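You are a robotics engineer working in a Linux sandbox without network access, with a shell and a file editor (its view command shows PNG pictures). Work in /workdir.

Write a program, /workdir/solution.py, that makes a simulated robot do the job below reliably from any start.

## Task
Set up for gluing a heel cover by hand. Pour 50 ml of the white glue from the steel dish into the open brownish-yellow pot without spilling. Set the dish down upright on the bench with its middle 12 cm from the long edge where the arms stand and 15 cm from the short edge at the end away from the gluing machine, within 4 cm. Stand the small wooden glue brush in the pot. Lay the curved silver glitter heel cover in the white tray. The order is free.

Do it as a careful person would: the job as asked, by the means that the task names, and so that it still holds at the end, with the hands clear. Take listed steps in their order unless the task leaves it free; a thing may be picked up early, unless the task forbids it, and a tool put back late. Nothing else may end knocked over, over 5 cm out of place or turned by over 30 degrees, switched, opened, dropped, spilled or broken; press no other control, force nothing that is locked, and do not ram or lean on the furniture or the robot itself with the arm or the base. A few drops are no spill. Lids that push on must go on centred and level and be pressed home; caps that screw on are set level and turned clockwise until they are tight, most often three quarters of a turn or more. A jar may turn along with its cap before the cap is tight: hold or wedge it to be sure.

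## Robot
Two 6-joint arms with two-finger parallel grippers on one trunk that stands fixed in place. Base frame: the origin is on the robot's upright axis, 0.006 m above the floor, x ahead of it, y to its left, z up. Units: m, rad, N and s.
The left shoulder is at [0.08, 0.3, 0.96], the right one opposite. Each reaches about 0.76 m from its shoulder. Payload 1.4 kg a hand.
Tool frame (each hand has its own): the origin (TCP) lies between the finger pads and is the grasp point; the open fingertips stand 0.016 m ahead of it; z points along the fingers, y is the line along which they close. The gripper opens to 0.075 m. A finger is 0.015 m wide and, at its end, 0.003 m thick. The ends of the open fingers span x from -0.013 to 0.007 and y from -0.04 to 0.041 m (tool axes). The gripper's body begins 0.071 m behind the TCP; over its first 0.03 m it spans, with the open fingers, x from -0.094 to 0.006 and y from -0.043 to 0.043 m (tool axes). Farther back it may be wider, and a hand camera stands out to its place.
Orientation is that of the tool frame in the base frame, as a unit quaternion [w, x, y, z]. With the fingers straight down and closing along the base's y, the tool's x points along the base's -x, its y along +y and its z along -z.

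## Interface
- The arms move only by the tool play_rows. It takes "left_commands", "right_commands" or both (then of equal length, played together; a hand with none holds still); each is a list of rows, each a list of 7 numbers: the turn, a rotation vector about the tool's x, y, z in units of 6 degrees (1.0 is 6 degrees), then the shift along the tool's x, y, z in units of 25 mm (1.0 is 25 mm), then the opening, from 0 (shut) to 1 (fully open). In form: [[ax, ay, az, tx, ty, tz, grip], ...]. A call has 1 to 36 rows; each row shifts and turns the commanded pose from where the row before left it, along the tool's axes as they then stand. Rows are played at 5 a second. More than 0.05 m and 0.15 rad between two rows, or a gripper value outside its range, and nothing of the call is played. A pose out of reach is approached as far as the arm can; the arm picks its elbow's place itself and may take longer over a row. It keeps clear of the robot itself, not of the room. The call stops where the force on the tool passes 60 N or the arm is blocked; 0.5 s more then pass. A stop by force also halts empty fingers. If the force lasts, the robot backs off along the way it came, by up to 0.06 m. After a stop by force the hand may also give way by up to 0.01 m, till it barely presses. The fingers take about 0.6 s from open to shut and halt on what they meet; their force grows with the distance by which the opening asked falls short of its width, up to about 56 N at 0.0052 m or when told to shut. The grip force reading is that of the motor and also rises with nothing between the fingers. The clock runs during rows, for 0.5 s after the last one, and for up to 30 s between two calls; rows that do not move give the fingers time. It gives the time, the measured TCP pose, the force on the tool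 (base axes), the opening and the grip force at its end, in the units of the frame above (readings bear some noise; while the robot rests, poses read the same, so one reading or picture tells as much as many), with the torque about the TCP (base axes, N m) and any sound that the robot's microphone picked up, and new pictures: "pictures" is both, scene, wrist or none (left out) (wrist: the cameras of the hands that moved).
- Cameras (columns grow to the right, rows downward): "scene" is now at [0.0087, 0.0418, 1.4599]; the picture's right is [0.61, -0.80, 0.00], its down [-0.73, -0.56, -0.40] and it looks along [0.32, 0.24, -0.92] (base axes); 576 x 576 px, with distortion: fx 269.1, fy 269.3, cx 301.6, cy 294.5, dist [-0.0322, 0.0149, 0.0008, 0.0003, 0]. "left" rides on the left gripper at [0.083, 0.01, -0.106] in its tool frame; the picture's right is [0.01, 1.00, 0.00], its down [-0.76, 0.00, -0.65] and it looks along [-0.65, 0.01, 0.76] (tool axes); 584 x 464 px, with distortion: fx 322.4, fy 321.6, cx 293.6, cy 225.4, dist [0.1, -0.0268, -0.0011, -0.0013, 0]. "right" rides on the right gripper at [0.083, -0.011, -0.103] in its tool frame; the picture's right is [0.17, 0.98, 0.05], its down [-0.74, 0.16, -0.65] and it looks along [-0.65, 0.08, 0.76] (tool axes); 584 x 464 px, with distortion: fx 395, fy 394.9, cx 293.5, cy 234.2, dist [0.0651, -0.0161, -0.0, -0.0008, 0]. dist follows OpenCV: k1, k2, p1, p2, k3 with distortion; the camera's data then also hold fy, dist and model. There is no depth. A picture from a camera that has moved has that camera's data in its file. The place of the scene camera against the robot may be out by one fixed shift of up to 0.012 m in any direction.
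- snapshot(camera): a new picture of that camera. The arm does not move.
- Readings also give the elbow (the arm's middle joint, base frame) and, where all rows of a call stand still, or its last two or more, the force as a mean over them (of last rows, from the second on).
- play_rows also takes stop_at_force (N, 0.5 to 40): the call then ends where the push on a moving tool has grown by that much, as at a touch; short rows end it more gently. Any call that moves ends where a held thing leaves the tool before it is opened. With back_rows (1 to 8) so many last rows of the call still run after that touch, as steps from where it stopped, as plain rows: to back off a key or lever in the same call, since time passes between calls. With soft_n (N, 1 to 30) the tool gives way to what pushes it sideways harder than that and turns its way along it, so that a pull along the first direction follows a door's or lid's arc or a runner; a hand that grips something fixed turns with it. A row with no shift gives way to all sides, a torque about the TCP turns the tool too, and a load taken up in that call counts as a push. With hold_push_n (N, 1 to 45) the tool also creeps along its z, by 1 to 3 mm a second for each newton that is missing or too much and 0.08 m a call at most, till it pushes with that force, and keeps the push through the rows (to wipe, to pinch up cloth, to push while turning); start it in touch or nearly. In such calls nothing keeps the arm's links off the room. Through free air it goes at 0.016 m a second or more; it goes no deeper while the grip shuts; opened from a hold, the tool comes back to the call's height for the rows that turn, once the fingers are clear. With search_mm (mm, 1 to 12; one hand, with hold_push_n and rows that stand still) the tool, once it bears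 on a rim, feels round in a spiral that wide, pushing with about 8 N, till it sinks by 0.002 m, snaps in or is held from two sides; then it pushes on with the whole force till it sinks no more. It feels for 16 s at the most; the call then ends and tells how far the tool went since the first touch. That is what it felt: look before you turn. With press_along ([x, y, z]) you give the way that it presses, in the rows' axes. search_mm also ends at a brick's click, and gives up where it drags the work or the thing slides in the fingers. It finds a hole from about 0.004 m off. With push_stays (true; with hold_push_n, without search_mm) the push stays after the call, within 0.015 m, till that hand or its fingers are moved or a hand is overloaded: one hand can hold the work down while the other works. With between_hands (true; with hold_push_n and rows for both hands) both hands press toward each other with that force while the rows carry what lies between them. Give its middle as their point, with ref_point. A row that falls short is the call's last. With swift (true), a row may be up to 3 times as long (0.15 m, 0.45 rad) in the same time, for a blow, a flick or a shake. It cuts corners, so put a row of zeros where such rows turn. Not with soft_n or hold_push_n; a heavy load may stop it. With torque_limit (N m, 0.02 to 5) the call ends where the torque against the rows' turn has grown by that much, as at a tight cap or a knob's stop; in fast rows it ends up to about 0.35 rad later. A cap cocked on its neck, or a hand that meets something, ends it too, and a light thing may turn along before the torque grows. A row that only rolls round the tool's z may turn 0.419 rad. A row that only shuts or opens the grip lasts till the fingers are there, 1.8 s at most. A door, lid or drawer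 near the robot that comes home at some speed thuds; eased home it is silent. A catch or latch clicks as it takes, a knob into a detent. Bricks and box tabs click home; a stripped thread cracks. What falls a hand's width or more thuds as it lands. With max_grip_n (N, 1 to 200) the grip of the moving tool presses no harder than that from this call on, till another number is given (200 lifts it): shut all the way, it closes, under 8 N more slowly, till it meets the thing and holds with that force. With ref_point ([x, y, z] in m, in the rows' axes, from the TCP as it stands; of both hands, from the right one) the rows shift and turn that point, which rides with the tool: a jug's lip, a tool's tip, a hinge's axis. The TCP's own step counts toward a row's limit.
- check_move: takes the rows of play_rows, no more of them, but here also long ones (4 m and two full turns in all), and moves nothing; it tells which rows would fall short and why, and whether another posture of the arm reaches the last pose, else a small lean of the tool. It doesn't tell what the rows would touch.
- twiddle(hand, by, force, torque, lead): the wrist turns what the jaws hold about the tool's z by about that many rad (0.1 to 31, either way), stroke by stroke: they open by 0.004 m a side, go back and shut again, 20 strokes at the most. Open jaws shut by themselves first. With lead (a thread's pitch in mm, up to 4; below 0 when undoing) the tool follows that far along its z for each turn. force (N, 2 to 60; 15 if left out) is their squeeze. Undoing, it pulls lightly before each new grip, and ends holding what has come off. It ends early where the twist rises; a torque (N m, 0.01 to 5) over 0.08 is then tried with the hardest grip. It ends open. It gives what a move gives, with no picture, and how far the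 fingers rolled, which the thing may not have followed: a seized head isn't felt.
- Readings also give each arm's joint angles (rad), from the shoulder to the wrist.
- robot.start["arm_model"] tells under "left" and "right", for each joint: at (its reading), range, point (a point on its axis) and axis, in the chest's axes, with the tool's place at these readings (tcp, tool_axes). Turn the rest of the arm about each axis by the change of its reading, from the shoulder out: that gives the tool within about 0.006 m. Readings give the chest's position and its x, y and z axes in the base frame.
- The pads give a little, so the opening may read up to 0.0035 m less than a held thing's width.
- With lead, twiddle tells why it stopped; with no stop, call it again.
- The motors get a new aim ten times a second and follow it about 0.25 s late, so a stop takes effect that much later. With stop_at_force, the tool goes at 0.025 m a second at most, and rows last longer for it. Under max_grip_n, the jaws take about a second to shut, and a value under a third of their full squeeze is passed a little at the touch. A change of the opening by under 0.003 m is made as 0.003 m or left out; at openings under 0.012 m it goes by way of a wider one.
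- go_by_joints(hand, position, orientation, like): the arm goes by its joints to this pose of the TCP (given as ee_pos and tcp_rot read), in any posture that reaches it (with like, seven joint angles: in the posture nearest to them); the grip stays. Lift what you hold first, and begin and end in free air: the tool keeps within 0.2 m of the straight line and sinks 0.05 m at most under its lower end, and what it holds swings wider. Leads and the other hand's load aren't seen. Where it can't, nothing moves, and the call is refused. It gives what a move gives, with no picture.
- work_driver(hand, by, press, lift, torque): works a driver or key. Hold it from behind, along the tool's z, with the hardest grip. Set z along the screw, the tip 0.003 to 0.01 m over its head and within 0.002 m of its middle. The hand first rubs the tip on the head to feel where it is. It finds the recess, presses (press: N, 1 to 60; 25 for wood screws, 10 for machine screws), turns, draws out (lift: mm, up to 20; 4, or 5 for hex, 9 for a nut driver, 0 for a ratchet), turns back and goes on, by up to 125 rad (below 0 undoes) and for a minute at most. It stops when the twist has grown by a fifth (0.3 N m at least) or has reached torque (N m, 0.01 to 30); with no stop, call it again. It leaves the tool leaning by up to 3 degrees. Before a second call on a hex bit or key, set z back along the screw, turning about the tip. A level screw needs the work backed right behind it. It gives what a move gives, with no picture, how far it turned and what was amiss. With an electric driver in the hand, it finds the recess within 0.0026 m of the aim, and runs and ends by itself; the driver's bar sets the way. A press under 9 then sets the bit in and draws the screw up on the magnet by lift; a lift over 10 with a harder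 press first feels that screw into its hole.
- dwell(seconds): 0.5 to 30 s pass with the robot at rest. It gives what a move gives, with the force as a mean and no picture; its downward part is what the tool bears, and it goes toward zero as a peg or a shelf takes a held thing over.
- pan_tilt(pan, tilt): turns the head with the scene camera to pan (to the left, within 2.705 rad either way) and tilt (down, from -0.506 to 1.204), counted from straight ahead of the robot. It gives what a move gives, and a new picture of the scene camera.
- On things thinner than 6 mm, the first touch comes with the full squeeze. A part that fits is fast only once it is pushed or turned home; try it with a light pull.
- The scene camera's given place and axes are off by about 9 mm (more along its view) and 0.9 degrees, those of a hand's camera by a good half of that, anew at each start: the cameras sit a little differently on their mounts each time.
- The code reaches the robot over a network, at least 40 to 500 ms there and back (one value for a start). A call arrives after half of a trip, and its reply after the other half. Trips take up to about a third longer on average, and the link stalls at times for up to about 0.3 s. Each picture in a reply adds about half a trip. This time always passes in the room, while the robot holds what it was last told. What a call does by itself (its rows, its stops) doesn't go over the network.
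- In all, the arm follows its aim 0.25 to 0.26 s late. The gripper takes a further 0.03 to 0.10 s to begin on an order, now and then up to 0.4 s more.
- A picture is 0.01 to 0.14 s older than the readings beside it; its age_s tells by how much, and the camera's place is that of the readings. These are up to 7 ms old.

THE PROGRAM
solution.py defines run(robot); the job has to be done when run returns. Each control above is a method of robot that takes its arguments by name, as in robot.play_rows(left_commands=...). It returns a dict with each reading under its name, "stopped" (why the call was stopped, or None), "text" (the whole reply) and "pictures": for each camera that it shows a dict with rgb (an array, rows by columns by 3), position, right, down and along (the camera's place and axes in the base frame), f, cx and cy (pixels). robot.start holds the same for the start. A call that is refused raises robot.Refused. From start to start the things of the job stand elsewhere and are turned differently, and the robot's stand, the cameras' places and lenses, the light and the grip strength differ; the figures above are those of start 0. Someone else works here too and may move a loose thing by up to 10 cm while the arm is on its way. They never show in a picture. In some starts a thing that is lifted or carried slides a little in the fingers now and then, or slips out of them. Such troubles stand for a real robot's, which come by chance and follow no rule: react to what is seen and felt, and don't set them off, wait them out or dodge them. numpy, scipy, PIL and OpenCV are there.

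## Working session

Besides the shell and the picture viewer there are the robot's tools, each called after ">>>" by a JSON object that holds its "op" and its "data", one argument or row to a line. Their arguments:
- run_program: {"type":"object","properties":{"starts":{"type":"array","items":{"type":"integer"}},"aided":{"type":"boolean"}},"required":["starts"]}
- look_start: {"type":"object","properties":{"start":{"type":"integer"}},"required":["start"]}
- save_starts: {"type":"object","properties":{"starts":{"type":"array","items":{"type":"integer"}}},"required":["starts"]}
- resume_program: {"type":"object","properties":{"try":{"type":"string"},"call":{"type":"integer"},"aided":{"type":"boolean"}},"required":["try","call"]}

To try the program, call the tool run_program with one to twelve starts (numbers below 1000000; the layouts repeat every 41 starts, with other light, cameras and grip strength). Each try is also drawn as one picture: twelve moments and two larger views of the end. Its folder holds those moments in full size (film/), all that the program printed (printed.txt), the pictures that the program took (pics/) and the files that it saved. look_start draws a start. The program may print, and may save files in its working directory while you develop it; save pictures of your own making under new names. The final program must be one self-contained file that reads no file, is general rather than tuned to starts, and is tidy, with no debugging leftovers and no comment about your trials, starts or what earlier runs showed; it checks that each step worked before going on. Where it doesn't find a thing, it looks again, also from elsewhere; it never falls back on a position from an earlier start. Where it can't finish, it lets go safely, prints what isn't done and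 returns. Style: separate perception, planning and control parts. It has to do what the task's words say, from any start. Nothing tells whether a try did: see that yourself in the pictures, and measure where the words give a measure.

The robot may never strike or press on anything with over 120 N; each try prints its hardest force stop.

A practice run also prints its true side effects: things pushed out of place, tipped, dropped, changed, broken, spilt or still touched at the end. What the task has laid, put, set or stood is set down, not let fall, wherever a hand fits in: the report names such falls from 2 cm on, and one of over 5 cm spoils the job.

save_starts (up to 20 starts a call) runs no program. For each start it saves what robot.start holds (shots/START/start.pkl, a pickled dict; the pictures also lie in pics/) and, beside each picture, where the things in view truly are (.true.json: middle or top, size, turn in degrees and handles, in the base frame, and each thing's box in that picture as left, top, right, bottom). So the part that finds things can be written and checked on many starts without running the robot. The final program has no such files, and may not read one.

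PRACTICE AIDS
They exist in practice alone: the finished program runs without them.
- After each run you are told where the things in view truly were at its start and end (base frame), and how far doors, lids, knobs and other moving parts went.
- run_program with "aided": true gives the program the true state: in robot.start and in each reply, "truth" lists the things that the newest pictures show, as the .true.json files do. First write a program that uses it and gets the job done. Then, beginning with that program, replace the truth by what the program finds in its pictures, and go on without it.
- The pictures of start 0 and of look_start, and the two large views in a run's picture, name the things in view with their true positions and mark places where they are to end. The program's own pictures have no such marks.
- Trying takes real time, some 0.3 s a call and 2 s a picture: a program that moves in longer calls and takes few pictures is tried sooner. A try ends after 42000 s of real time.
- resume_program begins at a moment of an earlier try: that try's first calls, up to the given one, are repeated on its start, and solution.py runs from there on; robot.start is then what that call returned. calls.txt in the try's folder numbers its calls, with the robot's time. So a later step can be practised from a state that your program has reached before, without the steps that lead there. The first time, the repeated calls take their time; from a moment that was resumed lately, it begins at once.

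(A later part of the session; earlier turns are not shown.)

```bash
cd /workdir && cat src/40_kin.py src/50_room.py; cat dev/lib.py; cat dev/ed.py; cat dev/build.sh; ls dev
```

```text
# =============================================================================
# Planning
# =============================================================================
class Kinematics:
    """Closed-form kinematics of one arm.

    Its angles are: swing, shoulder, elbow, wrist pitch, wrist yaw and roll.
    """

    def __init__(self, model, chest):
        used = [0, 1, 3, 4, 5, 6]
        point = np.array(model["point"])[used] + chest
        axis = np.array(model["axis"])[used]
        tool = Pose(np.array(model["tcp"]) + chest, np.array(model["tool_axes"]).T)
        wrist = point[4] + axis[4] * ((point[5] - point[4]) @ axis[4])
        self.base = np.r_[point[0, :2], point[1, 2]]
        self.lengths = [apart(point[0], point[1]), np.linalg.norm(point[2] - point[1]),
                        np.linalg.norm(point[3] - point[2]), np.linalg.norm(wrist - point[3])]
        self.wrist = tool.to_local(wrist)
        now = self.angles(tool)
        link = turn_z(now[0]) @ turn_y(now[1:4].sum())
        own_axes = [UP, link[:, 1], link[:, 1], link[:, 1], link[:, 0], tool.R[:, 2]]
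        sign = np.sign((axis * own_axes).sum(1))
        room = np.array(model["range"])[used] - np.array(model["at"])[used, None]
        self.low, self.high = np.sort(now[:, None] + sign[:, None] * room, axis=1).T
        self.low[2] = 0.2       # the elbow stays bent

    def angles(self, tool):
        offset, upper, fore, link = self.lengths
        x, y, z = tool.p + tool.R @ self.wrist - self.base
        swing = math.atan2(y, x)
        axes = turn_z(-swing) @ tool.R
        pitch = math.atan2(axes[0, 2], axes[2, 2]) % (2 * math.pi)
        out, rise = math.hypot(x, y) - offset - link * math.sin(pitch), z - link * math.cos(pitch)
        cosine = (out * out + rise * rise - upper ** 2 - fore ** 2) / (2 * upper * fore)
        if abs(cosine) > 1:
            return None
        elbow = math.acos(cosine)
        shoulder = math.atan2(out, rise) - math.atan2(fore * math.sin(elbow), upper + fore * cosine)
        return np.array([swing, shoulder, elbow, pitch - shoulder - elbow,
                         -math.asin(min(1.0, max(-1.0, axes[1, 2]))), math.atan2(axes[1, 0], axes[1, 1])])

    def joints(self, angles):
        """Where the shoulder, the elbow and the two wrist joints are."""
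        slopes = np.r_[math.pi / 2, np.cumsum(angles[1:4])]
        out, rise = np.cumsum(self.lengths * np.sin(slopes)), np.cumsum(self.lengths * np.cos(slopes))
        return self.base + out[:, None] * heading(angles[0]) + rise[:, None] * UP

    def tool(self, angles):
        axes = turn_z(angles[0]) @ turn_y(angles[1:4].sum()) @ turn_x(angles[4]) @ turn_z(angles[5])
        return Pose(self.joints(angles)[-1] - axes @ self.wrist, axes)

    def slack(self, tool):
        """How far (rad) the joint nearest its end is from it; below 0 if out of reach.

        A nearly straight elbow counts by the reach that it has left, a decimetre for a radian.
        """
        angles = self.angles(tool)
        if angles is None:
            return -1.0
        stretch = sum(self.lengths[1:3]) * (math.cos(self.low[2] / 2) - math.cos(angles[2] / 2)) / 0.1
        return min((angles - self.low).min(), (self.high - angles).min(), stretch)


class ArmModel:
    """An arm's reach and bulk, and what has been learnt about the errors of its readings."""

    # Sections of a finger: z, x from, x to, thickness.
    FINGER = np.array([(0.016, -0.001, 0.007, 0.003), (-0.010, -0.016, 0.003, 0.012),
                       (-0.040, -0.042, -0.004, 0.028), (-0.071, -0.075, -0.011, 0.044)])
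    # Balls (tool axes) that the robot itself keeps off its trunk.
    GUARDED = np.array([(0.082, 0.0, -0.121, 0.026), (-0.044, 0.0, -0.168, 0.034)] + [
        (x, side * y, z, 0.023) for side in (-1, 1)
        for x, y, z in ((-0.078, 0.044, -0.06), (-0.007, 0.044, -0.053), (-0.005, 0.028, -0.008))])

    def __init__(self, kinematics, camera):
        self.kinematics = kinematics
        self.mount = camera.pose            # the hand camera in the tool's frame, as given
        top = camera.rays([camera.lens[0, 2], 12])[0]
        self.sight_limit = math.atan2(-top[0], top[2])      # the picture's top, from the tool's z
        self.camera_shift = np.zeros(3)     # the error of that place
        self.droop = np.zeros(3)            # read against true orientation, in the arm's plane
        self.offset = np.zeros(3)           # true against read position
        self.berth = 0.0                    # kept from the trunk, beyond what the robot keeps

    def error(self, tool):
        swing = bearing(tool.to_world(self.kinematics.wrist) - self.kinematics.base)
        return turn(turn_z(swing) @ self.droop)

    def as_read(self, tool):
        return Pose(tool.p - self.offset, self.error(tool.shifted(-self.offset)) @ tool.R)

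    def as_true(self, tool):
        return Pose(tool.p + self.offset, self.error(tool).T @ tool.R)

    def learn_upright(self, tool, seen_up):
        """Correct the droop from how a plumb line appears with the tool at this pose."""
        swing = bearing(tool.to_world(self.kinematics.wrist) - self.kinematics.base)
        self.droop = self.droop + turn_z(-swing) @ turn_vector(turn_onto(UP, seen_up))

    def camera(self, tool):
        return tool @ self.mount.shifted(self.camera_shift)

    def slack(self, tool):
        """The joints' slack, or the way left to the trunk (a decimetre for a radian) if that is less."""
        read = self.as_read(tool)
        gap = (box_distance(read.to_world(self.GUARDED[:, :3]), TRUNK) - self.GUARDED[:, 3]).min()
        return min(self.kinematics.slack(read), (gap - self.berth) / 0.1)

    def outward(self, point):
        return bearing(point - self.kinematics.base)

    def hand_hulls(self, opening, margin=0.002):
        """Convex parts that cover the fingers and the gripper's body (tool axes)."""
        hulls = [np.array(list(itertools.product((-0.094, 0.012), (-0.09, 0.09), (-0.064, -0.10))))]
        for side in (-1, 1):
            for pair in zip(self.FINGER, self.FINGER[1:]):
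                hulls.append(np.array([(x, side * (opening / 2 + y), z + margin) for z, a, b, thick in pair
                                       for x in (a - margin, b + margin) for y in (-margin, thick + margin)]))
        return hulls

    def hand_balls(self, opening):
        """Balls (x, y, z, radius in tool axes) that cover the hand but for the fingers' ends."""
        balls = [(-0.044, 0, -0.125, 0.036), (*(self.mount.p - self.mount.R[:, 2] * 0.01), 0.026),
                 (0.035, 0, -0.105, 0.018)]
        for side in (-1, 1):
            balls += [(-0.014, side * (opening / 2 + 0.008), -0.026, 0.014),
                      (-0.032, side * (opening / 2 + 0.018), -0.055, 0.023)]
            balls += [(x, side * 0.028, -0.087, 0.021) for x in (-0.078, -0.044, -0.010)]
        return np.array(balls)

    def balls(self, tool, opening):
        """Balls that cover the hand and the arm (base frame)."""
        hand = self.hand_balls(opening)
        hand[:, :3] = tool.to_world(hand[:, :3])
        angles = self.kinematics.angles(self.as_read(tool))
        if angles is None:
            return hand
        shoulder, elbow, pitch, wrist = self.kinematics.joints(angles)
        arm = np.vstack([np.linspace(shoulder, elbow, 6)[3:], np.linspace(elbow, pitch, 6)[1:], [wrist]])
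        return np.vstack([hand, np.c_[arm, np.full(len(arm), 0.048)]])


# ---- the room and free moves ------------------------------------------------
# Boxes in the bench's frame at scale 1: the top, then what stands on the mat, the machine, the shelves.
BENCH_BOXES = np.array([[(-1.5, 0.0, -0.8), (0.0, 1.0, 0.0)], [(-1.5, 0.23, 0.0), (0.0, 1.0, 0.025)],
                        [(-0.2, 0.27, 0.0), (0.0, 1.0, 0.045)], [(-1.5, 0.27, 0.0), (-0.55, 1.0, 0.09)],
                        [(-1.5, 0.45, 0.0), (0.0, 1.0, 0.13)], [(-0.3, 0.45, 0.0), (0.0, 1.0, 0.25)],
                        [(-1.5, 0.45, 0.0), (-1.15, 1.0, 0.40)], [(0.2, 0.0, -0.8), (0.8, 1.0, 0.8)]])
ARM_BERTH = 0.052       # the robot lets its arms come no closer
NO_LOAD = np.zeros((0, 4))


def as_balls(points, radius):
    return np.c_[points, np.broadcast_to(radius, len(points))]


def carried_balls(pose, balls):
    return np.c_[pose.to_world(balls[:, :3]), balls[:, 3]]


def ball_distance(points, balls):
    return (np.linalg.norm(points[:, None] - balls[:, :3], axis=2) - balls[:, 3]).min(1)


def share_in_sight(eye, points, balls):
    """The share of the points that no ball hides from the eye."""
    rays, centres = unit(points - eye), balls[:, :3] - eye
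    along = np.clip(rays @ centres.T, 0, np.linalg.norm(points - eye, axis=1)[:, None])
    return (np.linalg.norm(rays[:, None] * along[..., None] - centres, axis=2) > balls[:, 3]).all(1).mean()


def box_corners(box):
    return np.array(list(itertools.product(*np.transpose(box))))


def vessel_distance(points, vessel):
    """Distance to a vessel, taken as solid."""
    x, y, z = vessel.frame.to_local(points).T
    radius = vessel.radius + vessel.flare * np.clip(z, -vessel.height, 0)
    beyond = np.c_[np.hypot(x, y) - radius, np.maximum(z, -vessel.height - z)]
    return np.linalg.norm(np.maximum(beyond, 0), axis=1) + np.minimum(beyond.max(1), 0)


class Room:
    """What an arm has to keep clear of: the bench, the things on it and the other arm."""

    def __init__(self, bench, places, other_arm):
        self.bench, self.tray, self.other_arm = bench, places.get(TRAY), other_arm
        self.balls = other_arm + [0, 0, 0, ARM_BERTH]
        self.vessels = [place for place in places.values() if isinstance(place, Vessel)]
        if BRUSH in places:
            line = np.linspace(-0.45, 0.45, 7)[:, None] * [BRUSH_LENGTH, 0, 0]
            self.balls = np.vstack([self.balls, as_balls(places[BRUSH].to_world(line), 0.007)])

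    def clearance(self, balls):
        points = balls[:, :3]
        gaps = [box_distance(points, TRUNK), ball_distance(points, self.balls)]
        gaps += [vessel_distance(points, vessel) for vessel in self.vessels]
        if self.bench is None:
            gaps.append(points[:, 2] - BENCH_HEIGHT - 0.16)
        else:
            local = self.bench.frame.to_local(points)[:, None]
            gaps.append(box_distance(local, BENCH_BOXES.swapaxes(0, 1) * self.bench.scale).min(1))
        if self.tray is not None:
            local = self.tray.to_local(points)
            aside = box_distance(local[:, :2], np.outer([-0.5, 0.5], TRAY_SIZE[:2] * self.bench.scale))
            gaps.append(np.hypot(aside, np.maximum(local[:, 2], 0)))
        return (np.min(gaps, axis=0) - balls[:, 3]).min()


def tip_balls(opening):
    return np.array([(0.0, side * (opening / 2 + 0.003), 0.006, 0.010) for side in (-1, 1)])


def free_gap(model, room, tool, opening, load=NO_LOAD):
    """The clearance of the whole arm, with its fingertips and a load (balls in tool axes)."""
    ends = carried_balls(tool, np.vstack([tip_balls(opening), load]))
    return room.clearance(np.vstack([model.balls(tool, opening), ends]))


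def plan_route(model, room, start, goal, opening, load):
    """A way through free air by the joints, arched over whatever is in between."""
    first, last = (model.kinematics.angles(model.as_read(pose)) for pose in (start, goal))
    if first is None or last is None:
        raise Trouble("a pose is out of reach")
    shares = np.linspace(0, 1, int(abs(last - first).max() / 0.08) + 6)
    ends = [min(free_gap(model, room, pose, opening, load) - 0.003, 0.03) for pose in (start, goal)]
    if ends[1] < -0.012:
        raise Trouble("something is in the arm's way")
    wanted = np.interp(shares, [0, 0.3, 0.7, 1], [ends[0], 0.03, 0.03, ends[1]])
    if start.gap(goal)[0] < 0.05:
        wanted = np.minimum(wanted, min(ends))
    routes = []
    for arch in np.arange(0, 0.65, 0.08):
        angles = first + shares[:, None] * (last - first)
        angles[:, 1] -= arch * abs(np.sin(np.pi * shares)) ** 0.6
        poses = [model.as_true(model.kinematics.tool(a)) for a in angles]
        spare = min(free_gap(model, room, pose, opening, load) - least for pose, least in zip(poses, wanted))
        if spare >= 0:
            return poses[1:-1] + [goal]
        routes.append((spare, poses[1:-1] + [goal]))
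    spare, poses = max(routes, key=lambda route: route[0])
    if spare < -0.02:
        raise Trouble("no clear way for the arm")
    return poses


def hand_axes(outward, pitch=0.0, roll=0.0):
    """Fingers down with the camera toward the shoulder, then leant outward and rolled."""
    return turn_z(outward) @ turn_y(-pitch) @ FINGERS_DOWN @ turn_z(roll)


def plan_rest(model):
    """Where an arm waits, high and out of the head camera's way."""
    swing, out = (0.4, 0.29) if model.kinematics.base[1] > 0 else (-0.95, 0.30)
    return Pose(model.kinematics.base + heading(swing) * out + UP * 0.06, hand_axes(swing, 0.15))


def plan_look(model, room, target, radius, distance, slope=radians(25), veer=0.0):
    """A pose whose camera shows a thing past the fingers.

    If it can, it looks from so far, so much off plumb, and veering so much from the arm's own direction.
    """
    outward, shares = model.outward(target) + veer, np.linspace(0.1, 0.7, 7)
    body = target + box_corners([(-0.4, -0.4, -0.9), (0.4, 0.4, 0)]) * radius
    turns = np.arange(-7, 9) * math.pi / 8
    options = np.array(list(itertools.product((0, 0.15, 0.3, 0.6, -0.15, -0.3), np.arange(-1, 6) * 0.08, turns, turns)))
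    costs = abs(options) @ [3, 4, 0.4, 0.15] + (options[:, 0] < 0)
    for farther, flatter, aside, roll in options[np.argsort(costs, kind="stable")]:
        length = distance * (1 + farther)
        slant = max(radians(22), model.sight_limit + math.asin(radius / length))
        sight = hand_axes(outward + aside, slope + flatter, roll)
        eye, axes = target - sight[:, 2] * length, sight @ turn_y(slant)
        tool = Pose(eye - axes @ model.mount.p, axes)
        if model.slack(tool) > 0.12 and free_gap(model, room, tool, FULL_OPENING) > 0.03 \
                and (box_distance(eye + np.outer(shares, target - eye), TRUNK) > shares * radius).all() \
                and share_in_sight(eye, body, room.other_arm) > 0.7:
            return tool
    raise Trouble("no pose to look from")


import glob,pickle,json,sys,time
import numpy as np
np.set_printoptions(precision=4, suppress=True, linewidth=170)
for f in sorted(glob.glob('/workdir/src/[0-9]*.py')): exec(compile(open(f).read(),f,'exec'))
from mont import mont
def toolpose(o,h):
    l=o.get('last',o); q=l[h+'_tcp_rot']
    return Pose(np.array(l[h+'_ee_pos']),Rotation.from_quat([*q[1:],q[0]]).as_matrix())
def truth(s): return {t['name']:t for t in json.load(open(f'/workdir/shots/{s%41}/pics/000_scene.true.json'))['things']}
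def load(r): return pickle.load(open(glob.glob(f'/workdir/runs/{r}')[0]+'/log.pkl','rb'))
def draw(view,vs,up=None,k=2,crop=None):
    im=cv2.resize(view.rgb[...,::-1],None,fx=k,fy=k,interpolation=cv2.INTER_CUBIC); P=[]
    for v in vs:
        if v is None: continue
        e=v.edges(view.pose.p); px,n=v.trace(view,e); P.append(px)
        for p,kk in zip(px[::2],e[::2,0]): cv2.circle(im,tuple(((p+.5)*k-.5).round().astype(int)),1,[(0,255,0),(255,255,0),(255,0,0),(255,0,255),(0,0,255)][int(kk)],-1)
    if crop and P:
        P=np.vstack(P); c=(P.min(0)+P.max(0))/2*k; w=int(np.ptp(P,axis=0).max()*k*1.2); im=cv2.resize(cv2.getRectSubPix(im,(w,w),tuple(map(float,c.round()))),(crop,crop),interpolation=cv2.INTER_AREA)
    elif crop: im=cv2.resize(im,(crop,crop),interpolation=cv2.INTER_AREA)
    return im
def true_bench(s):
    b=truth(s)['bench back strip']; u=-heading(radians(b['yaw']))
    return Bench(Pose(np.array(b['top'])+u*b['size'][0]*(.5+.05/1.32)-np.cross(UP,u)*(b['size'][1]/2+.017),np.c_[u,np.cross(UP,u),UP]),b['size'][0]/1.32)
def poly(im,view,P,col,k=2):
    cv2.polylines(im,[((view.project(P)+.5)*k-.5).round().astype(np.int32)],False,col,1)
def outl(im,view,pat,pose,s,col=(0,255,0),k=2): poly(im,view,pose.to_world(np.c_[np.array(pat.outline)*s,np.zeros(len(pat.outline))]),col,k)
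def true_places(s,T=None):
    T=T or truth(s); b=true_bench(s); P={}
    for sh,nm in ((DISH,'steel glue dish'),(POT,'yellow glue pot')): P[sh]=Vessel(sh,b.scale,np.r_[T[nm]['centre'][:2],b.z+sh.height*b.scale],level=.022 if sh is DISH else None)
    for pat,nm in ((BRUSH,'glue brush'),(TRAY,'white work tray')): P[pat]=Pose(np.r_[T[nm]['centre'][:2],b.z+pat.height*b.scale],turn_z(radians(T[nm]['yaw'])))
    c=T['long glitter heel cover']; oc=np.array(c['own_corners']); P[COVER]=Pose(np.r_[c['centre'][:2],b.z+.001],turn_z(bearing(oc[2]-oc[1])))
    return b,P
def ves(d):
    v=Vessel(DISH if d['shape']=='dish' else POT,d['scale'],d['centre'],d['axis'],d['level']); return v
def logview(o):
    c,p=next(iter(o['pictures'].items())); v=View(p); v.pose=Pose(*o['pose']); v.hidden=np.unpackbits(o['hidden']).reshape(v.hidden.shape)*np.uint8(255); v.cam=c
    if c=='left': v.hide_balls(o['balls'])
    return v
def mm(v): return (np.asarray(v)*1000).round(1)
import os; exec(os.environ.get('SET',''))
def rebuild(L,i):
    from t_park import Fake
    o=L[i][1]; w=Workplace(Fake(L[0][1])); w.link.readings.update(o['last']); w.bench=Bench(Pose(*o['bench'][0]),o['bench'][1])
    N={t.name:t for t in THINGS}; w.places={N[k]:ves(p) if isinstance(p,dict) else Pose(*p) for k,p in o['places'].items()}
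    for a in (w.hand,w.other):
        T=Pose(*o['tools'][a.side]); r=a.read_pose; a.model.offset=T.p-r.p; a.aim=r; a.grip=a.opening
        sw=bearing(r.to_world(a.model.kinematics.wrist)-a.model.kinematics.base); a.model.droop=turn_z(-sw)@turn_vector(r.R@T.R.T)
    return w

def sub(path, old, new, count=1):
    path='/workdir/'+path; s=open(path).read(); assert old in s,(path,old); open(path,'w').write(s.replace(old,new,count))
def between(path, a, b, new):
    path='/workdir/'+path; s=open(path).read(); i=s.index(a); j=s.index(b,i) if b else len(s); open(path,'w').write(s[:i]+new+s[j:])
H,W,V,F,K,R,P,A,S,J=('src/'+n+'.py' for n in ('00_head','10_view','20_vessel','30_flat','40_kin','50_room','60_plans','70_arm','80_scene','90_job'))
#!/bin/bash
cd /workdir; cat src/[0-9]*.py > solution.py
for f in "$@"; do cat dev/$f >> solution.py; done
python -m py_compile solution.py && wc -l solution.py
ba.py
base.py
build.sh
dump.py
e1.py
e2.py
e3.py
e4.py
e5.py
e6.py
e7.py
ed.py
fitm.py
geo.py
geo2.py
held.py
lib.py
mont.py
obs.py
only_pour.py
probe.py
shim.py
show.py
t_aim.py
t_fric.py
t_goal.py
t_guard.py
t_guard2.py
t_guard3.py
t_guard4.py
t_hand.py
t_held.py
t_hold.py
t_kin.py
t_lag.py
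t_lev.py
t_lip.py
t_lip2.py
t_look.py
t_pair.py
t_park.py
t_plan.py
t_pot.py
t_rect.py
t_s.py
t_scene.py
t_share.py
t_shore2.py
t_tilt.py
t_tips.py
t_touch.py
t_ves.py
t_x.py
t_y.py
tips.py
tr.sh
trace.py
v_balls.py
v_drops.py
v_floor.py
v_floor2.py
v_gauge.py
v_hold.py
v_pot.py
v_pour.py
v_prof.py
zoom.py
```

```bash
cd /workdir && cat src/80_scene.py; cat dev/trace.py dev/shim.py dev/dump.py dev/only_pour.py; cat dev/v_drops.py; cat dev/tr.sh
```

```text
# =============================================================================
# The job
# =============================================================================
THINGS = (DISH, POT, COVER, BRUSH, TRAY)
HEAD_TURNS = [(-0.2, 1.0), (-0.55, 0.9), (0.2, 1.1)]     # pan and tilt
# How large each thing is, and from how far a hand's camera looks at it.
LOOKS = {DISH: (0.06, 0.21), POT: (0.065, 0.24), COVER: (0.08, 0.27), BRUSH: (0.065, 0.25), TRAY: (0.09, 0.34)}


class Workplace:
    """Keeps what is known of the bench and its things, and looks to keep it true."""

    def __init__(self, robot):
        self.link = Link(robot)
        self.hand, self.other = Arm(self.link, "right"), Arm(self.link, "left")
        self.bench = None
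        self.places = {}                    # a Vessel or a Pose for each thing that is on the bench
        self.head_shift = np.zeros(3)       # brings the head camera into line with the hand's

    def partner(self, arm):
        return self.other if arm is self.hand else self.hand

    def room(self, arm, *without, partner_rests=False):
        """What an arm has to keep clear of."""
        still = self.partner(arm)
        balls = still.model.balls(plan_rest(still.model) if partner_rests else still.pose, still.opening)
        as_read = balls + np.r_[arm.model.offset - still.model.offset, 0]       # the robot's own guard goes by these
        places = {thing: place for thing, place in self.places.items() if thing not in without}
        return Room(self.bench, places, np.vstack([balls, as_read]))

    def rest(self, arm):
        if arm.goal.gap(plan_rest(arm.model))[0] > 0.03:
            arm.travel(self.room(arm), plan_rest(arm.model))

    def head_view(self, pan, tilt):
        view = View(self.link.call("pan_tilt", pan=pan, tilt=tilt)["pictures"]["scene"])
        view.hide(box_corners(TRUNK) + heading(0) * 0.012)
        view.hide_balls(np.vstack([self.hand.balls, self.other.balls]))
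        view.pose = view.pose.shifted(self.head_shift)
        return view

    def find(self, view, thing, anywhere=False):
        """Where a view shows a thing, or None."""
        known = None if anywhere else self.places.get(thing)
        if isinstance(thing, Pattern):
            return find_flat(view, self.bench, thing, known)
        close = known and VesselFinder(view).find_again(known)
        support = close.support if close else 0.0
        farther = support < 0.8 and find_vessel(view, self.bench, thing, known and known.p)
        if farther and farther.support > support + 0.03:
            return farther
        return close if support > 0.65 else None

    def note(self, view, thing, place):
        """Keep a place; a vessel stands upright, and on the bench if its size tells its distance badly."""
        if isinstance(place, Vessel):
            place = place.but(axis=UP)
            if np.linalg.norm(place.centre - view.pose.p) > 0.6:
                place.centre = view.at_height(place.centre, self.bench.z + place.height)
        self.places[thing] = place

    def sight(self, arm, thing):
        """Look for a thing from where a hand is, and return the view if it is there.

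        A vessel also serves as a plumb line for the arm.
        """
        view = arm.look(calibrate=True)
        view.hide_balls(self.partner(arm).balls)
        place = self.find(view, thing)
        if place is None:
            return None
        if isinstance(place, Vessel):
            if angle_between(place.axis, UP) > radians(12):
                return None
            place = place.carried(view.pose.inverse())
            arm.model.learn_upright(arm.pose, view.pose.R @ place.axis)
            view.pose = arm.model.camera(arm.pose)
            place = place.carried(view.pose)
        self.note(view, thing, place)
        return view

    def face(self, arm, target, radius, distance):
        if not arm.holds:
            arm.grip = FULL_OPENING
        arm.travel(self.room(arm), plan_look(arm.model, self.room(arm), target, radius, distance))

    def inspect(self, arm, thing, distance=None):
        """Measure a thing's place with a hand's camera, and return the view."""
        radius, usual = LOOKS[thing]
        for _ in range(3):
            expected = self.locate(thing).p
            self.face(arm, expected, radius, distance or usual)
            view = self.sight(arm, thing)
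            if view and apart(expected, self.places[thing].p) < 0.15 * (distance or usual):
                return view
            if view is None:
                with suppress(Trouble):
                    self.face(arm, expected, radius + 0.06, 0.42)
                if not self.sight(arm, thing):
                    self.survey([thing])
        raise Trouble(f"the {thing.name} can't be made out from close by")

    def locate(self, thing):
        if thing not in self.places:
            self.survey([thing])
        return self.places[thing]

    def survey(self, things):
        """Find things with the head camera, or else with the hands' cameras along the bench."""
        self.rest(self.other)
        self.rest(self.hand)
        missing = list(things)
        for view in self.overviews():
            for thing in list(missing):
                place = self.find(view, thing, anywhere=True)
                if place is not None:
                    self.note(view, thing, place)
                    missing.remove(thing)
            if not missing:
                return
        raise Trouble(f"the {missing[0].name} is not to be found")

    def overviews(self):
        for pan, tilt in HEAD_TURNS:
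            view = self.head_view(pan, tilt)
            self.bench = self.bench or find_bench(view)
            if self.bench:
                yield view
        if self.bench is None:
            raise Trouble("the bench is not to be found")
        for arm, along in ((self.other, (-0.65, -0.8)), (self.hand, (-0.5, -0.25))):
            for x in along:
                with suppress(Trouble):
                    self.face(arm, self.bench.frame.to_world([x, 0.13, 0]), 0.06, 0.42)
                yield arm.look()
            self.rest(arm)

    def calibrate(self):
        """Measure the workplace's size, and the head camera's error, by two looks at the dish."""
        hand, rough, pot, sights = self.hand, self.locate(DISH), self.locate(POT), []
        for distance in (0.42, 0.21):
            view = self.inspect(hand, DISH, distance)
            sights.append((hand.read_pose, self.places[DISH].centre - view.pose.p))
        far, near = (hand.model.camera(hand.model.as_true(pose)).p for pose, _ in sights)
        apparent = sights[0][1] - sights[1][1]
        size = np.clip((near - far) @ apparent / (apparent @ apparent), 0.95, 1.05)
        weight = 0.4 if np.linalg.norm(near - far - apparent) < 0.035 else 0.0      # else it was moved meanwhile
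        scale = self.bench.scale * size ** weight
        dish = self.places[DISH].rescaled(scale, near)
        if apart(dish.p, rough.p) > 0.03:       # it may have been moved since the head saw it
            self.survey([DISH])
            rough = min(rough, self.places[DISH], key=lambda seen: apart(seen.p, dish.p))
        shift = dish.foot - rough.foot
        self.head_shift = shift if apart(dish.p, rough.p) < 0.06 else shift * UP
        self.bench = Bench(self.bench.frame.shifted(self.head_shift), scale)
        self.places = {thing: place.shifted(self.head_shift) for thing, place in self.places.items()}
        self.places.update({DISH: dish, POT: pot.shifted(self.head_shift).but(scale=scale)})

    def home_in(self, arm, thing, goal, *stages):
        """Near a goal at a thing by stages, looking at each, and return the goal as corrected."""
        for stage in stages:
            for _ in range(4):
                arm.follow(stage(goal))
                arm.settle(0.003)
                before = self.places[thing]
                if not self.sight(arm, thing) or apart(before.p, self.places[thing].p) > 0.03:
                    raise Moved(f"the {thing.name} is not where it was")
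                now = self.places[thing]
                goal = now @ before.inverse() @ goal if isinstance(now, Pose) else goal.shifted(now.p - before.p)
                if goal.gap(arm.pose)[1] > 0.35:
                    raise Moved(f"the {thing.name} has turned")
                if np.linalg.norm(now.p - before.p) < 0.005:
                    break
        return goal

    def land_at(self, arm, thing, grasp):
        """Set the fingertips on the bench at a flat thing; what they feel corrects the arm's height."""
        for _ in range(3):
            grasp = self.home_in(arm, thing, grasp, lambda pose: pose.raised(0.03))
            if not arm.touch_down(grasp, 0.03):
                raise Trouble("the fingers don't find the bench")
            error = arm.pose.p[2] - grasp.p[2]
            arm.model.offset = arm.model.offset - UP * error
            if abs(error) < 0.005:
                break
        return grasp

    def watch_pot(self):
        """Measure the pot, have the other hand watch it, and bring what the two see into line."""
        hand, other = self.hand, self.other
        self.inspect(hand, POT)
        known = self.places[POT]
        self.rest(hand)
        other.grip = FULL_OPENING
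        other.travel(self.room(other), plan_watch(other.model, self.room(other), known))
        if not self.sight(other, POT):
            raise Moved("the pot doesn't show to the other hand")
        error, self.places[POT] = known.p - self.places[POT].p, known
        if np.linalg.norm(error) > 0.03:
            self.inspect(hand, POT)
            if apart(known.p, self.places[POT].p) > 0.02:
                raise Moved("the pot is not where it was")
        other.model.offset = other.model.offset + error
        self.places[POT] = known

    def check_pot(self, in_front):
        """A view from the watching hand, in which the pot has to stand where it stood."""
        view, known = self.other.look(), self.places[POT]
        view.hide_balls(self.hand.balls)
        clear = copy.deepcopy(view)
        clear.hide(in_front)
        if VesselFinder(clear).support(known) < 0.58:
            self.note(view, POT, find_vessel(view, self.bench, POT, known.p) or known)
            raise Moved("the pot is not where it was")
        return view



# ---- dev trace ----
def mm(v): return (np.asarray(v) * 1000).round(1)
TRUE = {'dish': 'steel glue dish', 'pot': 'yellow glue pot', 'heel cover': 'long glitter heel cover', 'brush': 'glue brush', 'tray': 'white work tray'}
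G = {}
OUT = __import__('io').StringIO()
def say(*a):
    for f in [OUT] + [None] * (a[0] in ('RECOVER', 'poured', 'dumped', 'scale')): print(f"[{len(G['r'].log)-1:3d} {G['r'].last['clock']:6.1f}]", *a, file=f)
def hook(cls, name, after=None, before=None):
    f = getattr(cls, name) if isinstance(cls, type) else globals()[name]
    def g(*a, **k):
        if before: before(*a, **k)
        t = time.process_time()
        try: o = f(*a, **k)
        except Trouble as e:
            if not getattr(e, 'said', 0): e.said = 1; say('!!', name, type(e).__name__, e)
            raise
        G['dt'] = time.process_time() - t
        if after:
            try: after(o, *a, **k)
            except Exception as e: print('hook', name, repr(e))
        return o
    if isinstance(cls, type): setattr(cls, name, g)
    else: globals()[name] = g
def vs(v): return f"sup {getattr(v,'support',0):.2f}" + (f" lev {v.level*1000:.1f} ml {v.content():.1f} shore {getattr(v,'shore',0):.2f}" if v.level else '')
def a_note(o, w, view, thing, place):
    p = w.places[thing]; t = G['r'].T.get(TRUE[thing.name]); c = p.p - UP * (p.height / 2 if isinstance(p, Vessel) else .015 if thing is TRAY else 0)
    say('note', thing.name, c.round(3), 'd', round(np.linalg.norm(view.pose.p - p.p), 2), vs(p) if isinstance(p, Vessel) else f"yaw {np.degrees(bearing(p.R[:,0])):.0f} {G.get('flat')}", 'err', t and mm(c - t['centre']), G.pop('droop', ''))
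def a_flat(o, *a, **k): G['flat'] = G.get('flat', '')[-10:] + f' {o.size:.2f}/{o.score:.2f}'
def st(tag):
    def f(o, h, *a, **k): say(tag, o, h.side, 'lag', mm(h.pose.p - h.goal.p), 'z', mm(h.pose.p[2] - G['w'].bench.z), 'Fz', h.reading('ft_force')[2], 'M', round(h.pose.R[:, 0] @ h.reading('moment'), 2), 'g', mm(h.opening), h.reading('finger_force'))
    return f
def plain(x): return dict(x.__dict__, shape=x.shape.name) if isinstance(x, Vessel) else tuple(x) if x is not None else None
def a_view(v, *a, **k):
    w = G['w']; s = G.get('step')
    G['r'].log[-1][1].update(pose=tuple(v.pose), hidden=np.packbits(v.hidden > 0), bench=w.bench and (tuple(w.bench.frame), w.bench.scale), places={t.name: plain(p) for t, p in w.places.items()},
        tools={h.side: tuple(h.pose) for h in (w.hand, w.other)}, balls=w.hand.balls, in_hand=plain(getattr(s, 'in_hand', None)), T=dict(G['r'].T))
def b_do(s): G['step'] = s; G['r'].tag = type(s).__name__; say('=====', s.words)
hook(Workplace, '__init__', before=lambda w, r: G.update(w=w)); hook(Workplace, 'note', a_note); hook(Chart, 'match', a_flat); hook(None, 'find_creased', lambda o, *a: say('creased', o and o.p))
hook(Workplace, 'calibrate', lambda o, w: say('scale', round(w.bench.scale, 4), 'true', G['r'].T and round(G['r'].T['bench back strip']['size'][0] / 1.32, 4), 'head', mm(w.head_shift), 'cam', mm(w.hand.camera_shifts).tolist(), 'goal', w.bench.goal))
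hook(Workplace, 'sight', lambda o, w, arm, t: o or say('not seen', t.name))
hook(Workplace, 'watch_pot', lambda o, w: say('watch offset', mm(w.other.model.offset), 'cam', mm(w.other.camera_shifts).tolist()))
hook(Workplace, 'home_in'); hook(Workplace, 'check_pot'); hook(Arm, 'play'); hook(Arm, 'follow')
hook(ArmModel, 'learn_upright', lambda o, m, *a: G.update(droop=np.degrees(m.droop[:2]).round(1)))
hook(VesselFinder, 'support', lambda o, *a: o < .8 and say('pot support', round(o, 2)))
hook(StandBrush, 'bring_over_pot', lambda o, s: say('over pot', mm(s.in_hand.p)))
hook(Workplace, 'land_at', lambda o, w, a, *x: say('landed', mm(a.model.offset), mm(a.camera_shifts).tolist()))
hook(PourGlue, 'take_stock', lambda o, s: s.poured and say('poured', 'stock', round(s.poured, 1)))
hook(Arm, 'look', a_view); hook(Workplace, 'head_view', a_view)
for n in ('touch_down', 'press_evenly', 'set_grip'): hook(Arm, n, st(n))
hook(DishStep, 'measure_hold', lambda o, s, *a: say('hold', mm(hold_depth(s.in_hand)), 'axis', np.degrees(s.arm.pose.R @ s.in_hand.axis)[:2].round(1), 'g', mm(s.arm.opening), 'trim', mm(s.arm.trim), 'lag', mm(s.arm.pose.p - s.arm.goal.p)))
for n in ('plan_cover', 'plan_brush', 'plan_dish'): hook(None, n, lambda o, *a, n=n: say(n, o and (round(float(o[0]), 2), round(np.degrees(angle_between(o[1].R[:, 2], -UP))), bool(getattr(o, 'stopover', 0))), f"{G['dt']:.1f}s"))
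def subclasses(c): return [x for s in c.__subclasses__() for x in [s] + subclasses(s)]
for c in subclasses(Step):
    if 'do' in c.__dict__: hook(c, 'do', before=b_do)
def a_rec(s):
    e = __import__('sys').exc_info()[1]; say('RECOVER', repr(e))
    if not isinstance(e, Trouble): traceback.print_exc(file=__import__('sys').stdout)
hook(Step, 'recover', before=a_rec)
hook(None, 'cover_share', lambda o, *a: say('cover share', round(o, 2)))
hook(PourGlue, 'aim', lambda o, s, **k: say('aim off', mm(s.pot.p - s.work.places[POT].p), 'tilt', np.degrees([s.tilt, angle_between(s.arm.pose.R @ s.in_hand.axis, UP), G.pop('read', 0) or 0, s.tilt_error]).round(1), 'lag', mm(s.arm.pose.p - s.arm.goal.p), G.get('best')))
hook(None, 'read_tilt', lambda o, *a: G.update(read=o)); hook(VesselFinder, "find_afar", lambda o, *a: G.update(best=o and vs(o)))
hook(None, 'changed_share', lambda o, *a: say('changed', round(o, 3)))
hook(PourGlue, 'meter', lambda o, s, *a: say('poured', round(s.poured, 1)))
job = run
def extra(w): pass
def run(robot):
    r = G['r'] = Proxy(robot)
    try: job(r); r.tag = 'extra'; extra(G['w'])
    except Exception: traceback.print_exc(file=__import__('sys').stdout)
    finally: r.save(); open('trace.txt', 'w').write(OUT.getvalue())

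# ---- dev shim ----
import pickle, time, traceback
np.set_printoptions(precision=4, suppress=True, linewidth=170)
class Proxy:
    def __init__(s, robot):
        s._r = robot; s.start = robot.start; s.Refused = robot.Refused; s.log = [('start', dict(robot.start))]; s.T = {}; s.tag = ''
        s.last = dict(robot.start); s.note(robot.start); s.t0 = time.time(); s.extra = {}
    def note(s, o):
        for x in o.get('truth') or []: s.T[x['name']] = x
    def __getattr__(s, name):
        f = getattr(s._r, name)
        def g(**k):
            t = time.time(); o = f(**k); d = dict(o); s.note(o)
            if 'left_ee_pos' in o: s.last = {a: b for a, b in o.items() if a not in ('pictures', 'truth', 'text')}
            d.update(last=s.last, args=k, control=name, wall=(t - s.t0, time.time() - t),
                     stack='/'.join(f.name for f in traceback.extract_stack()[-7:-1]))
            for a, b in s.extra.items(): d[a] = b()
            s.log.append((s.tag, d)); return o
        return g
    def save(s): pickle.dump(s.log, open('log.pkl', 'wb')); print('wall', round(time.time() - s.t0), 'clock', s.last['clock'], 'calls', len(s.log))

# ---- dev: more pictures, then empty the pot so that the report tells how much was in it ----
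def dump_pot(w):
    arm = w.hand; m = arm.model
    w.inspect(arm, POT); pot = w.places[POT].but(level=0.03); room = w.room(arm, POT, BRUSH)
    b = G['r'].T.get('glue brush'); away = np.array(b['centre']) - G['r'].T['yellow glue pot']['centre']
    opts = []
    for side, pitch, flip in itertools.product(np.arange(12) * math.pi / 6, (0.5, 0.7), (0, math.pi)):
        g = wall_grasp(pot, side, pitch, flip).raised(-0.008)
        if reaches(m, g, backed_off(g, 0.08), g.raised(0.12)) and min(room.clearance(m.balls(backed_off(g, by), WALL_OPENING)) for by in (0, 0.04)) > 0.005:
            ih = pot.carried(g.inverse()); a0 = m.kinematics.angles(m.as_read(g.raised(0.12))); best = None
            for dp, dr in itertools.product(np.arange(0, 1.3, 0.2), np.arange(-3.2, 3.3, 0.2)):
                a = a0 + [0, 0, 0, -dp, 0, dr]
                if (a > m.kinematics.low + .1).all() and (a < m.kinematics.high - .1).all():
                    t = m.kinematics.tool(a); best = cheapest([best, (max((t.R @ ih.axis)[2], -0.8) + .05 * dp, t)])
            if best: opts.append((best[0] + .3 * heading(side) @ unit(away * FLAT), g, best[1]))
    c, g, t = cheapest(opts); say('dump', c)
    arm.grip = WALL_OPENING; arm.travel(w.room(arm, BRUSH), backed_off(g, 0.08)); arm.settle(); arm.follow(g, speed=.05); arm.settle(); arm.set_grip(0.0, 0.01)
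    arm.follow(g.raised(0.12)); arm.travel(room, m.as_true(t)); w.link.call('dwell', seconds=5); say('dumped', mm(arm.opening)); arm.look()
def extra(w): dump_pot(w)

def job(robot):
    work = Workplace(robot)
    print(LookRound(work).attempt() or PourGlue(work).attempt())
from v_prof import *
ims=[]
for r in sys.argv[1:]:
    g=gather([r])
    if not g: continue
    _,i,v,d,f=g[-1]; o=pickle.load(open(f'/workdir/tmp/g_{r}.pkl','rb'))[-1][2]; pot=ves(o['places']['pot'])
    R=turn_z(bearing(d.axis)); ch=Chart(v,Pose(pot.foot,R),(-.11,.11),(-.11,.11),.0009)
    im=sample(v.rgb,v.project(ch.points))[:240,:240,::-1].copy()
    lip=f.p+unit(np.cross(np.cross(UP,f.axis),f.axis))*f.radius; q=mm(R.T@(lip-pot.p)).round()
    cv2.putText(im,f'{r[1:3]}_{r[9:]} {np.degrees(angle_between(d.axis,UP)):.0f} {q.astype(int)}',(2,12),0,.4,(0,0,255),1); ims.append(im)
while len(ims)%5: ims.append(ims[0]*0)
cv2.imwrite('/workdir/tmp/a.png',np.vstack([np.hstack(ims[k:k+5]) for k in range(0,len(ims),5)]))
#!/bin/bash
awk -v a=$2 -v b=$3 '{n=substr($0,2,3)+0} n>=a&&n<=b' /workdir/runs/$1/trace.txt | sed 's/err None//' | cut -c1-${4:-150}
```

```bash
cd /workdir && ls runs/027_start137 && sed -n 100,175p runs/027_start137/trace.txt | cut -c1-230
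```

```text
calls.txt
film
film.png
log.pkl
pics
printed.txt
solution.py
trace.txt
```

```bash
cd /workdir && dev/tr.sh 027_start137 70 165 200; cat runs/027_start137/printed.txt; ls runs; cat dev/v_prof.py; cat dev/v_pot.py
```

```text
[ 74  129.6] set_grip None right lag [-0.5  0.4  1.3] z 24.8 Fz 0.8 M -0.04 g 64.5 0.0
[ 77  137.1] note tray [0.249 0.125 0.753] d 0.34 yaw -114  1.02/0.79 1.02/0.79  
[ 77  137.1] cover share 0.25
[ 77  137.1] ===== pouring 50 ml of glue into the pot
[ 79  144.9] note dish [ 0.656 -0.161  0.741] d 0.22 sup 0.98 lev 21.7 ml 97.3 shore 0.78  [-1.2  1.7]
[ 81  153.0] note pot [ 0.539 -0.054  0.778] d 0.24 sup 0.87  [-1.   1.8]
[ 84  163.8] note pot [ 0.532 -0.071  0.782] d 0.44 sup 0.98  [-1.7 -1.6]
[ 84  163.8] watch offset [ 6.9 17.1 -4. ] cam []
[ 84  163.8] plan_dish (1.5, 42, False) 1.6s
[ 88  172.8] note dish [ 0.659 -0.16   0.748] d 0.18 sup 0.90 lev 21.7 ml 97.3 shore 0.30  [-0.4  1.8]
[ 91  176.1] note dish [ 0.659 -0.16   0.748] d 0.18 sup 0.86 lev 21.7 ml 97.3 shore 0.31  [-0.5  1.8]
[ 94  179.9] note dish [ 0.66  -0.159  0.747] d 0.16 sup 0.88 lev 21.7 ml 97.3 shore 0.26  [-0.2  1.7]
[101  189.7] set_grip None right lag [2.9 1.3 1. ] z 28.7 Fz 1.8 M 0.05 g 4.5 52.0
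[106  195.8] hold 20.2 axis [ 2.3 -0.7] g 4.5 trim [11.4  0.8 19.8] lag [2.2 0.1 5. ]
[108  199.5] hold 20.2 axis [3.3 1. ] g 4.5 trim [11.4  0.8 19.8] lag [ 2.4 -2.1 -3.1]
[112  206.0] hold 20.2 axis [2.7 1.8] g 4.5 trim [ 5.6  5.2 17.8] lag [-0.8 -0.6 -0.6]
[115  211.5] aim off [ 6.   1.2 -7.1] tilt [18.1 17.   0.   0. ] lag [-0.4  1.1 -0.9] sup 0.94
[119  217.1] aim off [ 5.7  1.6 -6.9] tilt [18.1 18.   0.   0. ] lag [0.2 0.1 1.5] sup 0.93
[121  224.3] aim off [ 4.8  2.9 -5.6] tilt [31.8 30.5 31.   0.3] lag [-0.8 -2.5 -0.4] sup 0.89
[123  228.6] aim off [ 4.7  2.3 -5.9] tilt [36.2 34.9 35.8  0.7] lag [-0.3 -0.5  0.9] sup 0.92
[125  232.4] aim off [ 4.3  2.  -6.3] tilt [38.7 37.4 39.3  1.4] lag [ 0.6 -2.5  1.1] sup 0.90
[127  235.7] aim off [ 4.9  1.  -7.9] tilt [39.6 38.2 40.3  1.8] lag [ 2.1 -1.2  1.6] sup 0.92
[129  241.1] aim off [ 4.9  1.  -8.3] tilt [40.4 39.2 41.9  2.3] lag [ 0.5 -1.3  0.3] sup 0.95
[129  241.1] poured 50.0
[133  254.7] hold 20.2 axis [1.  0.7] g 4.3 trim [ 2.3 -0.1  6.1] lag [-4.5  2.9  7.5]
[142  268.7] touch_down True right lag [-0.6  1.6  4.3] z 29.4 Fz 1.4 M -0.05 g 4.3 51.9
[146  273.5] set_grip None right lag [1.4 1.5 8.1] z 33.2 Fz 0.8 M 0.02 g 27.5 0.0
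[151  286.7] note dish [ 0.699 -0.251  0.749] d 0.21 sup 0.95 lev 29.8 ml 48.3 shore 0.97  [-1.9 -0.2]
[151  286.7] poured stock 49.5
[151  286.7] ===== setting the dish down by the bench's corner
[153  290.0] note dish [ 0.7   -0.252  0.75 ] d 0.19 sup 0.93 lev 29.4 ml 50.6 shore 0.88  [-1.8  0. ]
[153  290.0] ===== standing the brush in the pot
[155  294.2] note pot [ 0.538 -0.056  0.779] d 0.23 sup 0.78  [-0.8  1. ]
[157  298.2] note brush [ 0.554 -0.234  0.742] d 0.25 yaw 177  0.99/0.82 0.99/0.82  
[157  298.2] plan_brush (1.37, 11, True) 1.8s
[161  306.4] note brush [ 0.553 -0.23   0.742] d 0.15 yaw 176  0.97/0.82 0.97/0.83  
[  7   23.6] scale 1.021 true {} head [  8.8  11.4 -13.8] cam [[-8.4, -6.5, 2.7]] goal [ 0.7023 -0.254   0.7372]
Done: laying the heel cover in the tray.
[129  241.1] poured 50.0
[151  286.7] poured stock 49.5
Done: pouring 50 ml of glue into the pot.
Done: setting the dish down by the bench's corner.
[176  328.3] RECOVER Trouble('the right arm stopped: stopped in row 6 (right hand): the held thing left the tool; the commanded pose is now the measured one')
Done: standing the brush in the pot.
wall 1143 clock 454.8 calls 249
003_start28
004_start28
005_start0
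005_start21
005_start9
006_start28
007_start1
007_start26
008_start2
008_start5
009_start0
009_start22
009_start6
010_start22
011_start22
012_start22
013_start0
013_start6
014_start12
014_start25
014_start3
014_start7
015_start3
016_start10
016_start19
016_start25
016_start44
017_start29
018_start16
018_start29
018_start44
018_start7
019_start16
019_start29
019_start44
019_start7
020_start21
020_start22
020_start23
020_start28
020_start30
020_start36
020_start37
020_start5
021_start28
022_start1
022_start14
022_start26
022_start32
022_start35
022_start64
022_start69
022_start78
023_start11
023_start13
023_start15
023_start17
023_start18
023_start2
023_start4
023_start8
023_start9
024_start2
024_start20
024_start24
024_start27
024_start31
024_start33
024_start34
024_start38
024_start39
025_start42
025_start45
025_start49
025_start52
025_start55
025_start58
025_start61
025_start65
025_start72
025_start79
026_start101
026_start137
026_start205
026_start290
026_start334
026_start40
026_start419
026_start508
026_start640
026_start750
026_start857
026_start972
027_start101
027_start137
027_start508
027_start857
from lib import *
import lib, os
def gather(runs):
    out=[]
    for r in runs:
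        p=f'/workdir/tmp/g_{r}.pkl'
        if not os.path.exists(p):
            L=load(r); T=open(f'/workdir/runs/{r}/trace.txt').read().split('\n'); rows=[]
            for i in [int(l[1:4]) for l in T if 'aim off' in l and 'tilt [0.' not in l]:
                o=L[i][1]; v=logview(o); d=ves(o['in_hand']).carried(Pose(*o['tools']['right'])).but(level=None)
                f=VesselFinder(v).find_afar(d,.04)
                if f: rows.append((r,i,{k:o[k] for k in ('pictures','pose','hidden','balls','places')},dict(d.__dict__,shape='dish'),dict(f.__dict__,shape='dish')))
            pickle.dump(rows,open(p,'wb'))
        out+=[(r,i,logview(o),ves(d),ves(f)) for r,i,o,d,f in pickle.load(open(p,'rb'))]
    return out
if __name__=='__main__':
    fe=lib.find_edge; C=[]
    def spy(*a): C.append((*fe(*a),a[0])); return C[-1][:2]
    lib.find_edge=spy
    ims=[]
    for r,i,v,d,f in gather(sys.argv[1:]):
        C.clear(); read_tilt(v,f.but(axis=d.axis)); ch=Chart(v,C[3][2].frame,(-.04,.04),(-.025,.025),.0004)
        t=ch.tone-np.median(ch.tone,axis=(0,1)); im=np.vstack([np.clip(128+t[...,k]*g,0,255) for k,g in ((0,250),(1,1500),(2,1500))]).astype(np.uint8)
        im=cv2.resize(im,None,fx=.75,fy=.6); im=cv2.cvtColor(im,cv2.COLOR_GRAY2BGR); cv2.putText(im,f'{r[1:3]}{r[8:]}:{i}',(2,12),0,.4,(0,0,255),1); ims.append(im)
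    while len(ims)%10: ims.append(ims[0]*0)
    cv2.imwrite('/workdir/tmp/a.png',np.vstack([np.hstack(ims[k:k+10]) for k in range(0,len(ims),10)]))
from lib import *
L=load(sys.argv[1]); ims=[]
for i in map(int,sys.argv[2:]):
    o=L[i][1]; v=logview(o); pot=ves(o['places']['pot']); c=v.project(pot.p+UP*.005); w=int(.2/np.linalg.norm(pot.p-v.pose.p)*v.lens[0,0])
    im=cv2.resize(cv2.getRectSubPix(v.rgb[...,::-1].copy(),(w,w),tuple(map(float,c))),(400,400),interpolation=cv2.INTER_CUBIC); cv2.putText(im,str(i),(2,14),0,.5,(0,0,255),1); ims.append(im)
while len(ims)%3: ims.append(ims[0]*0)
cv2.imwrite('/workdir/tmp/a.png',np.vstack([np.hstack(ims[k:k+3]) for k in range(0,len(ims),3)]))
```

```bash
cd /workdir/dev && OMP_NUM_THREADS=1 python v_pot.py 027_start137 119 121 123 125 129 155
```

```text
(no output)
```

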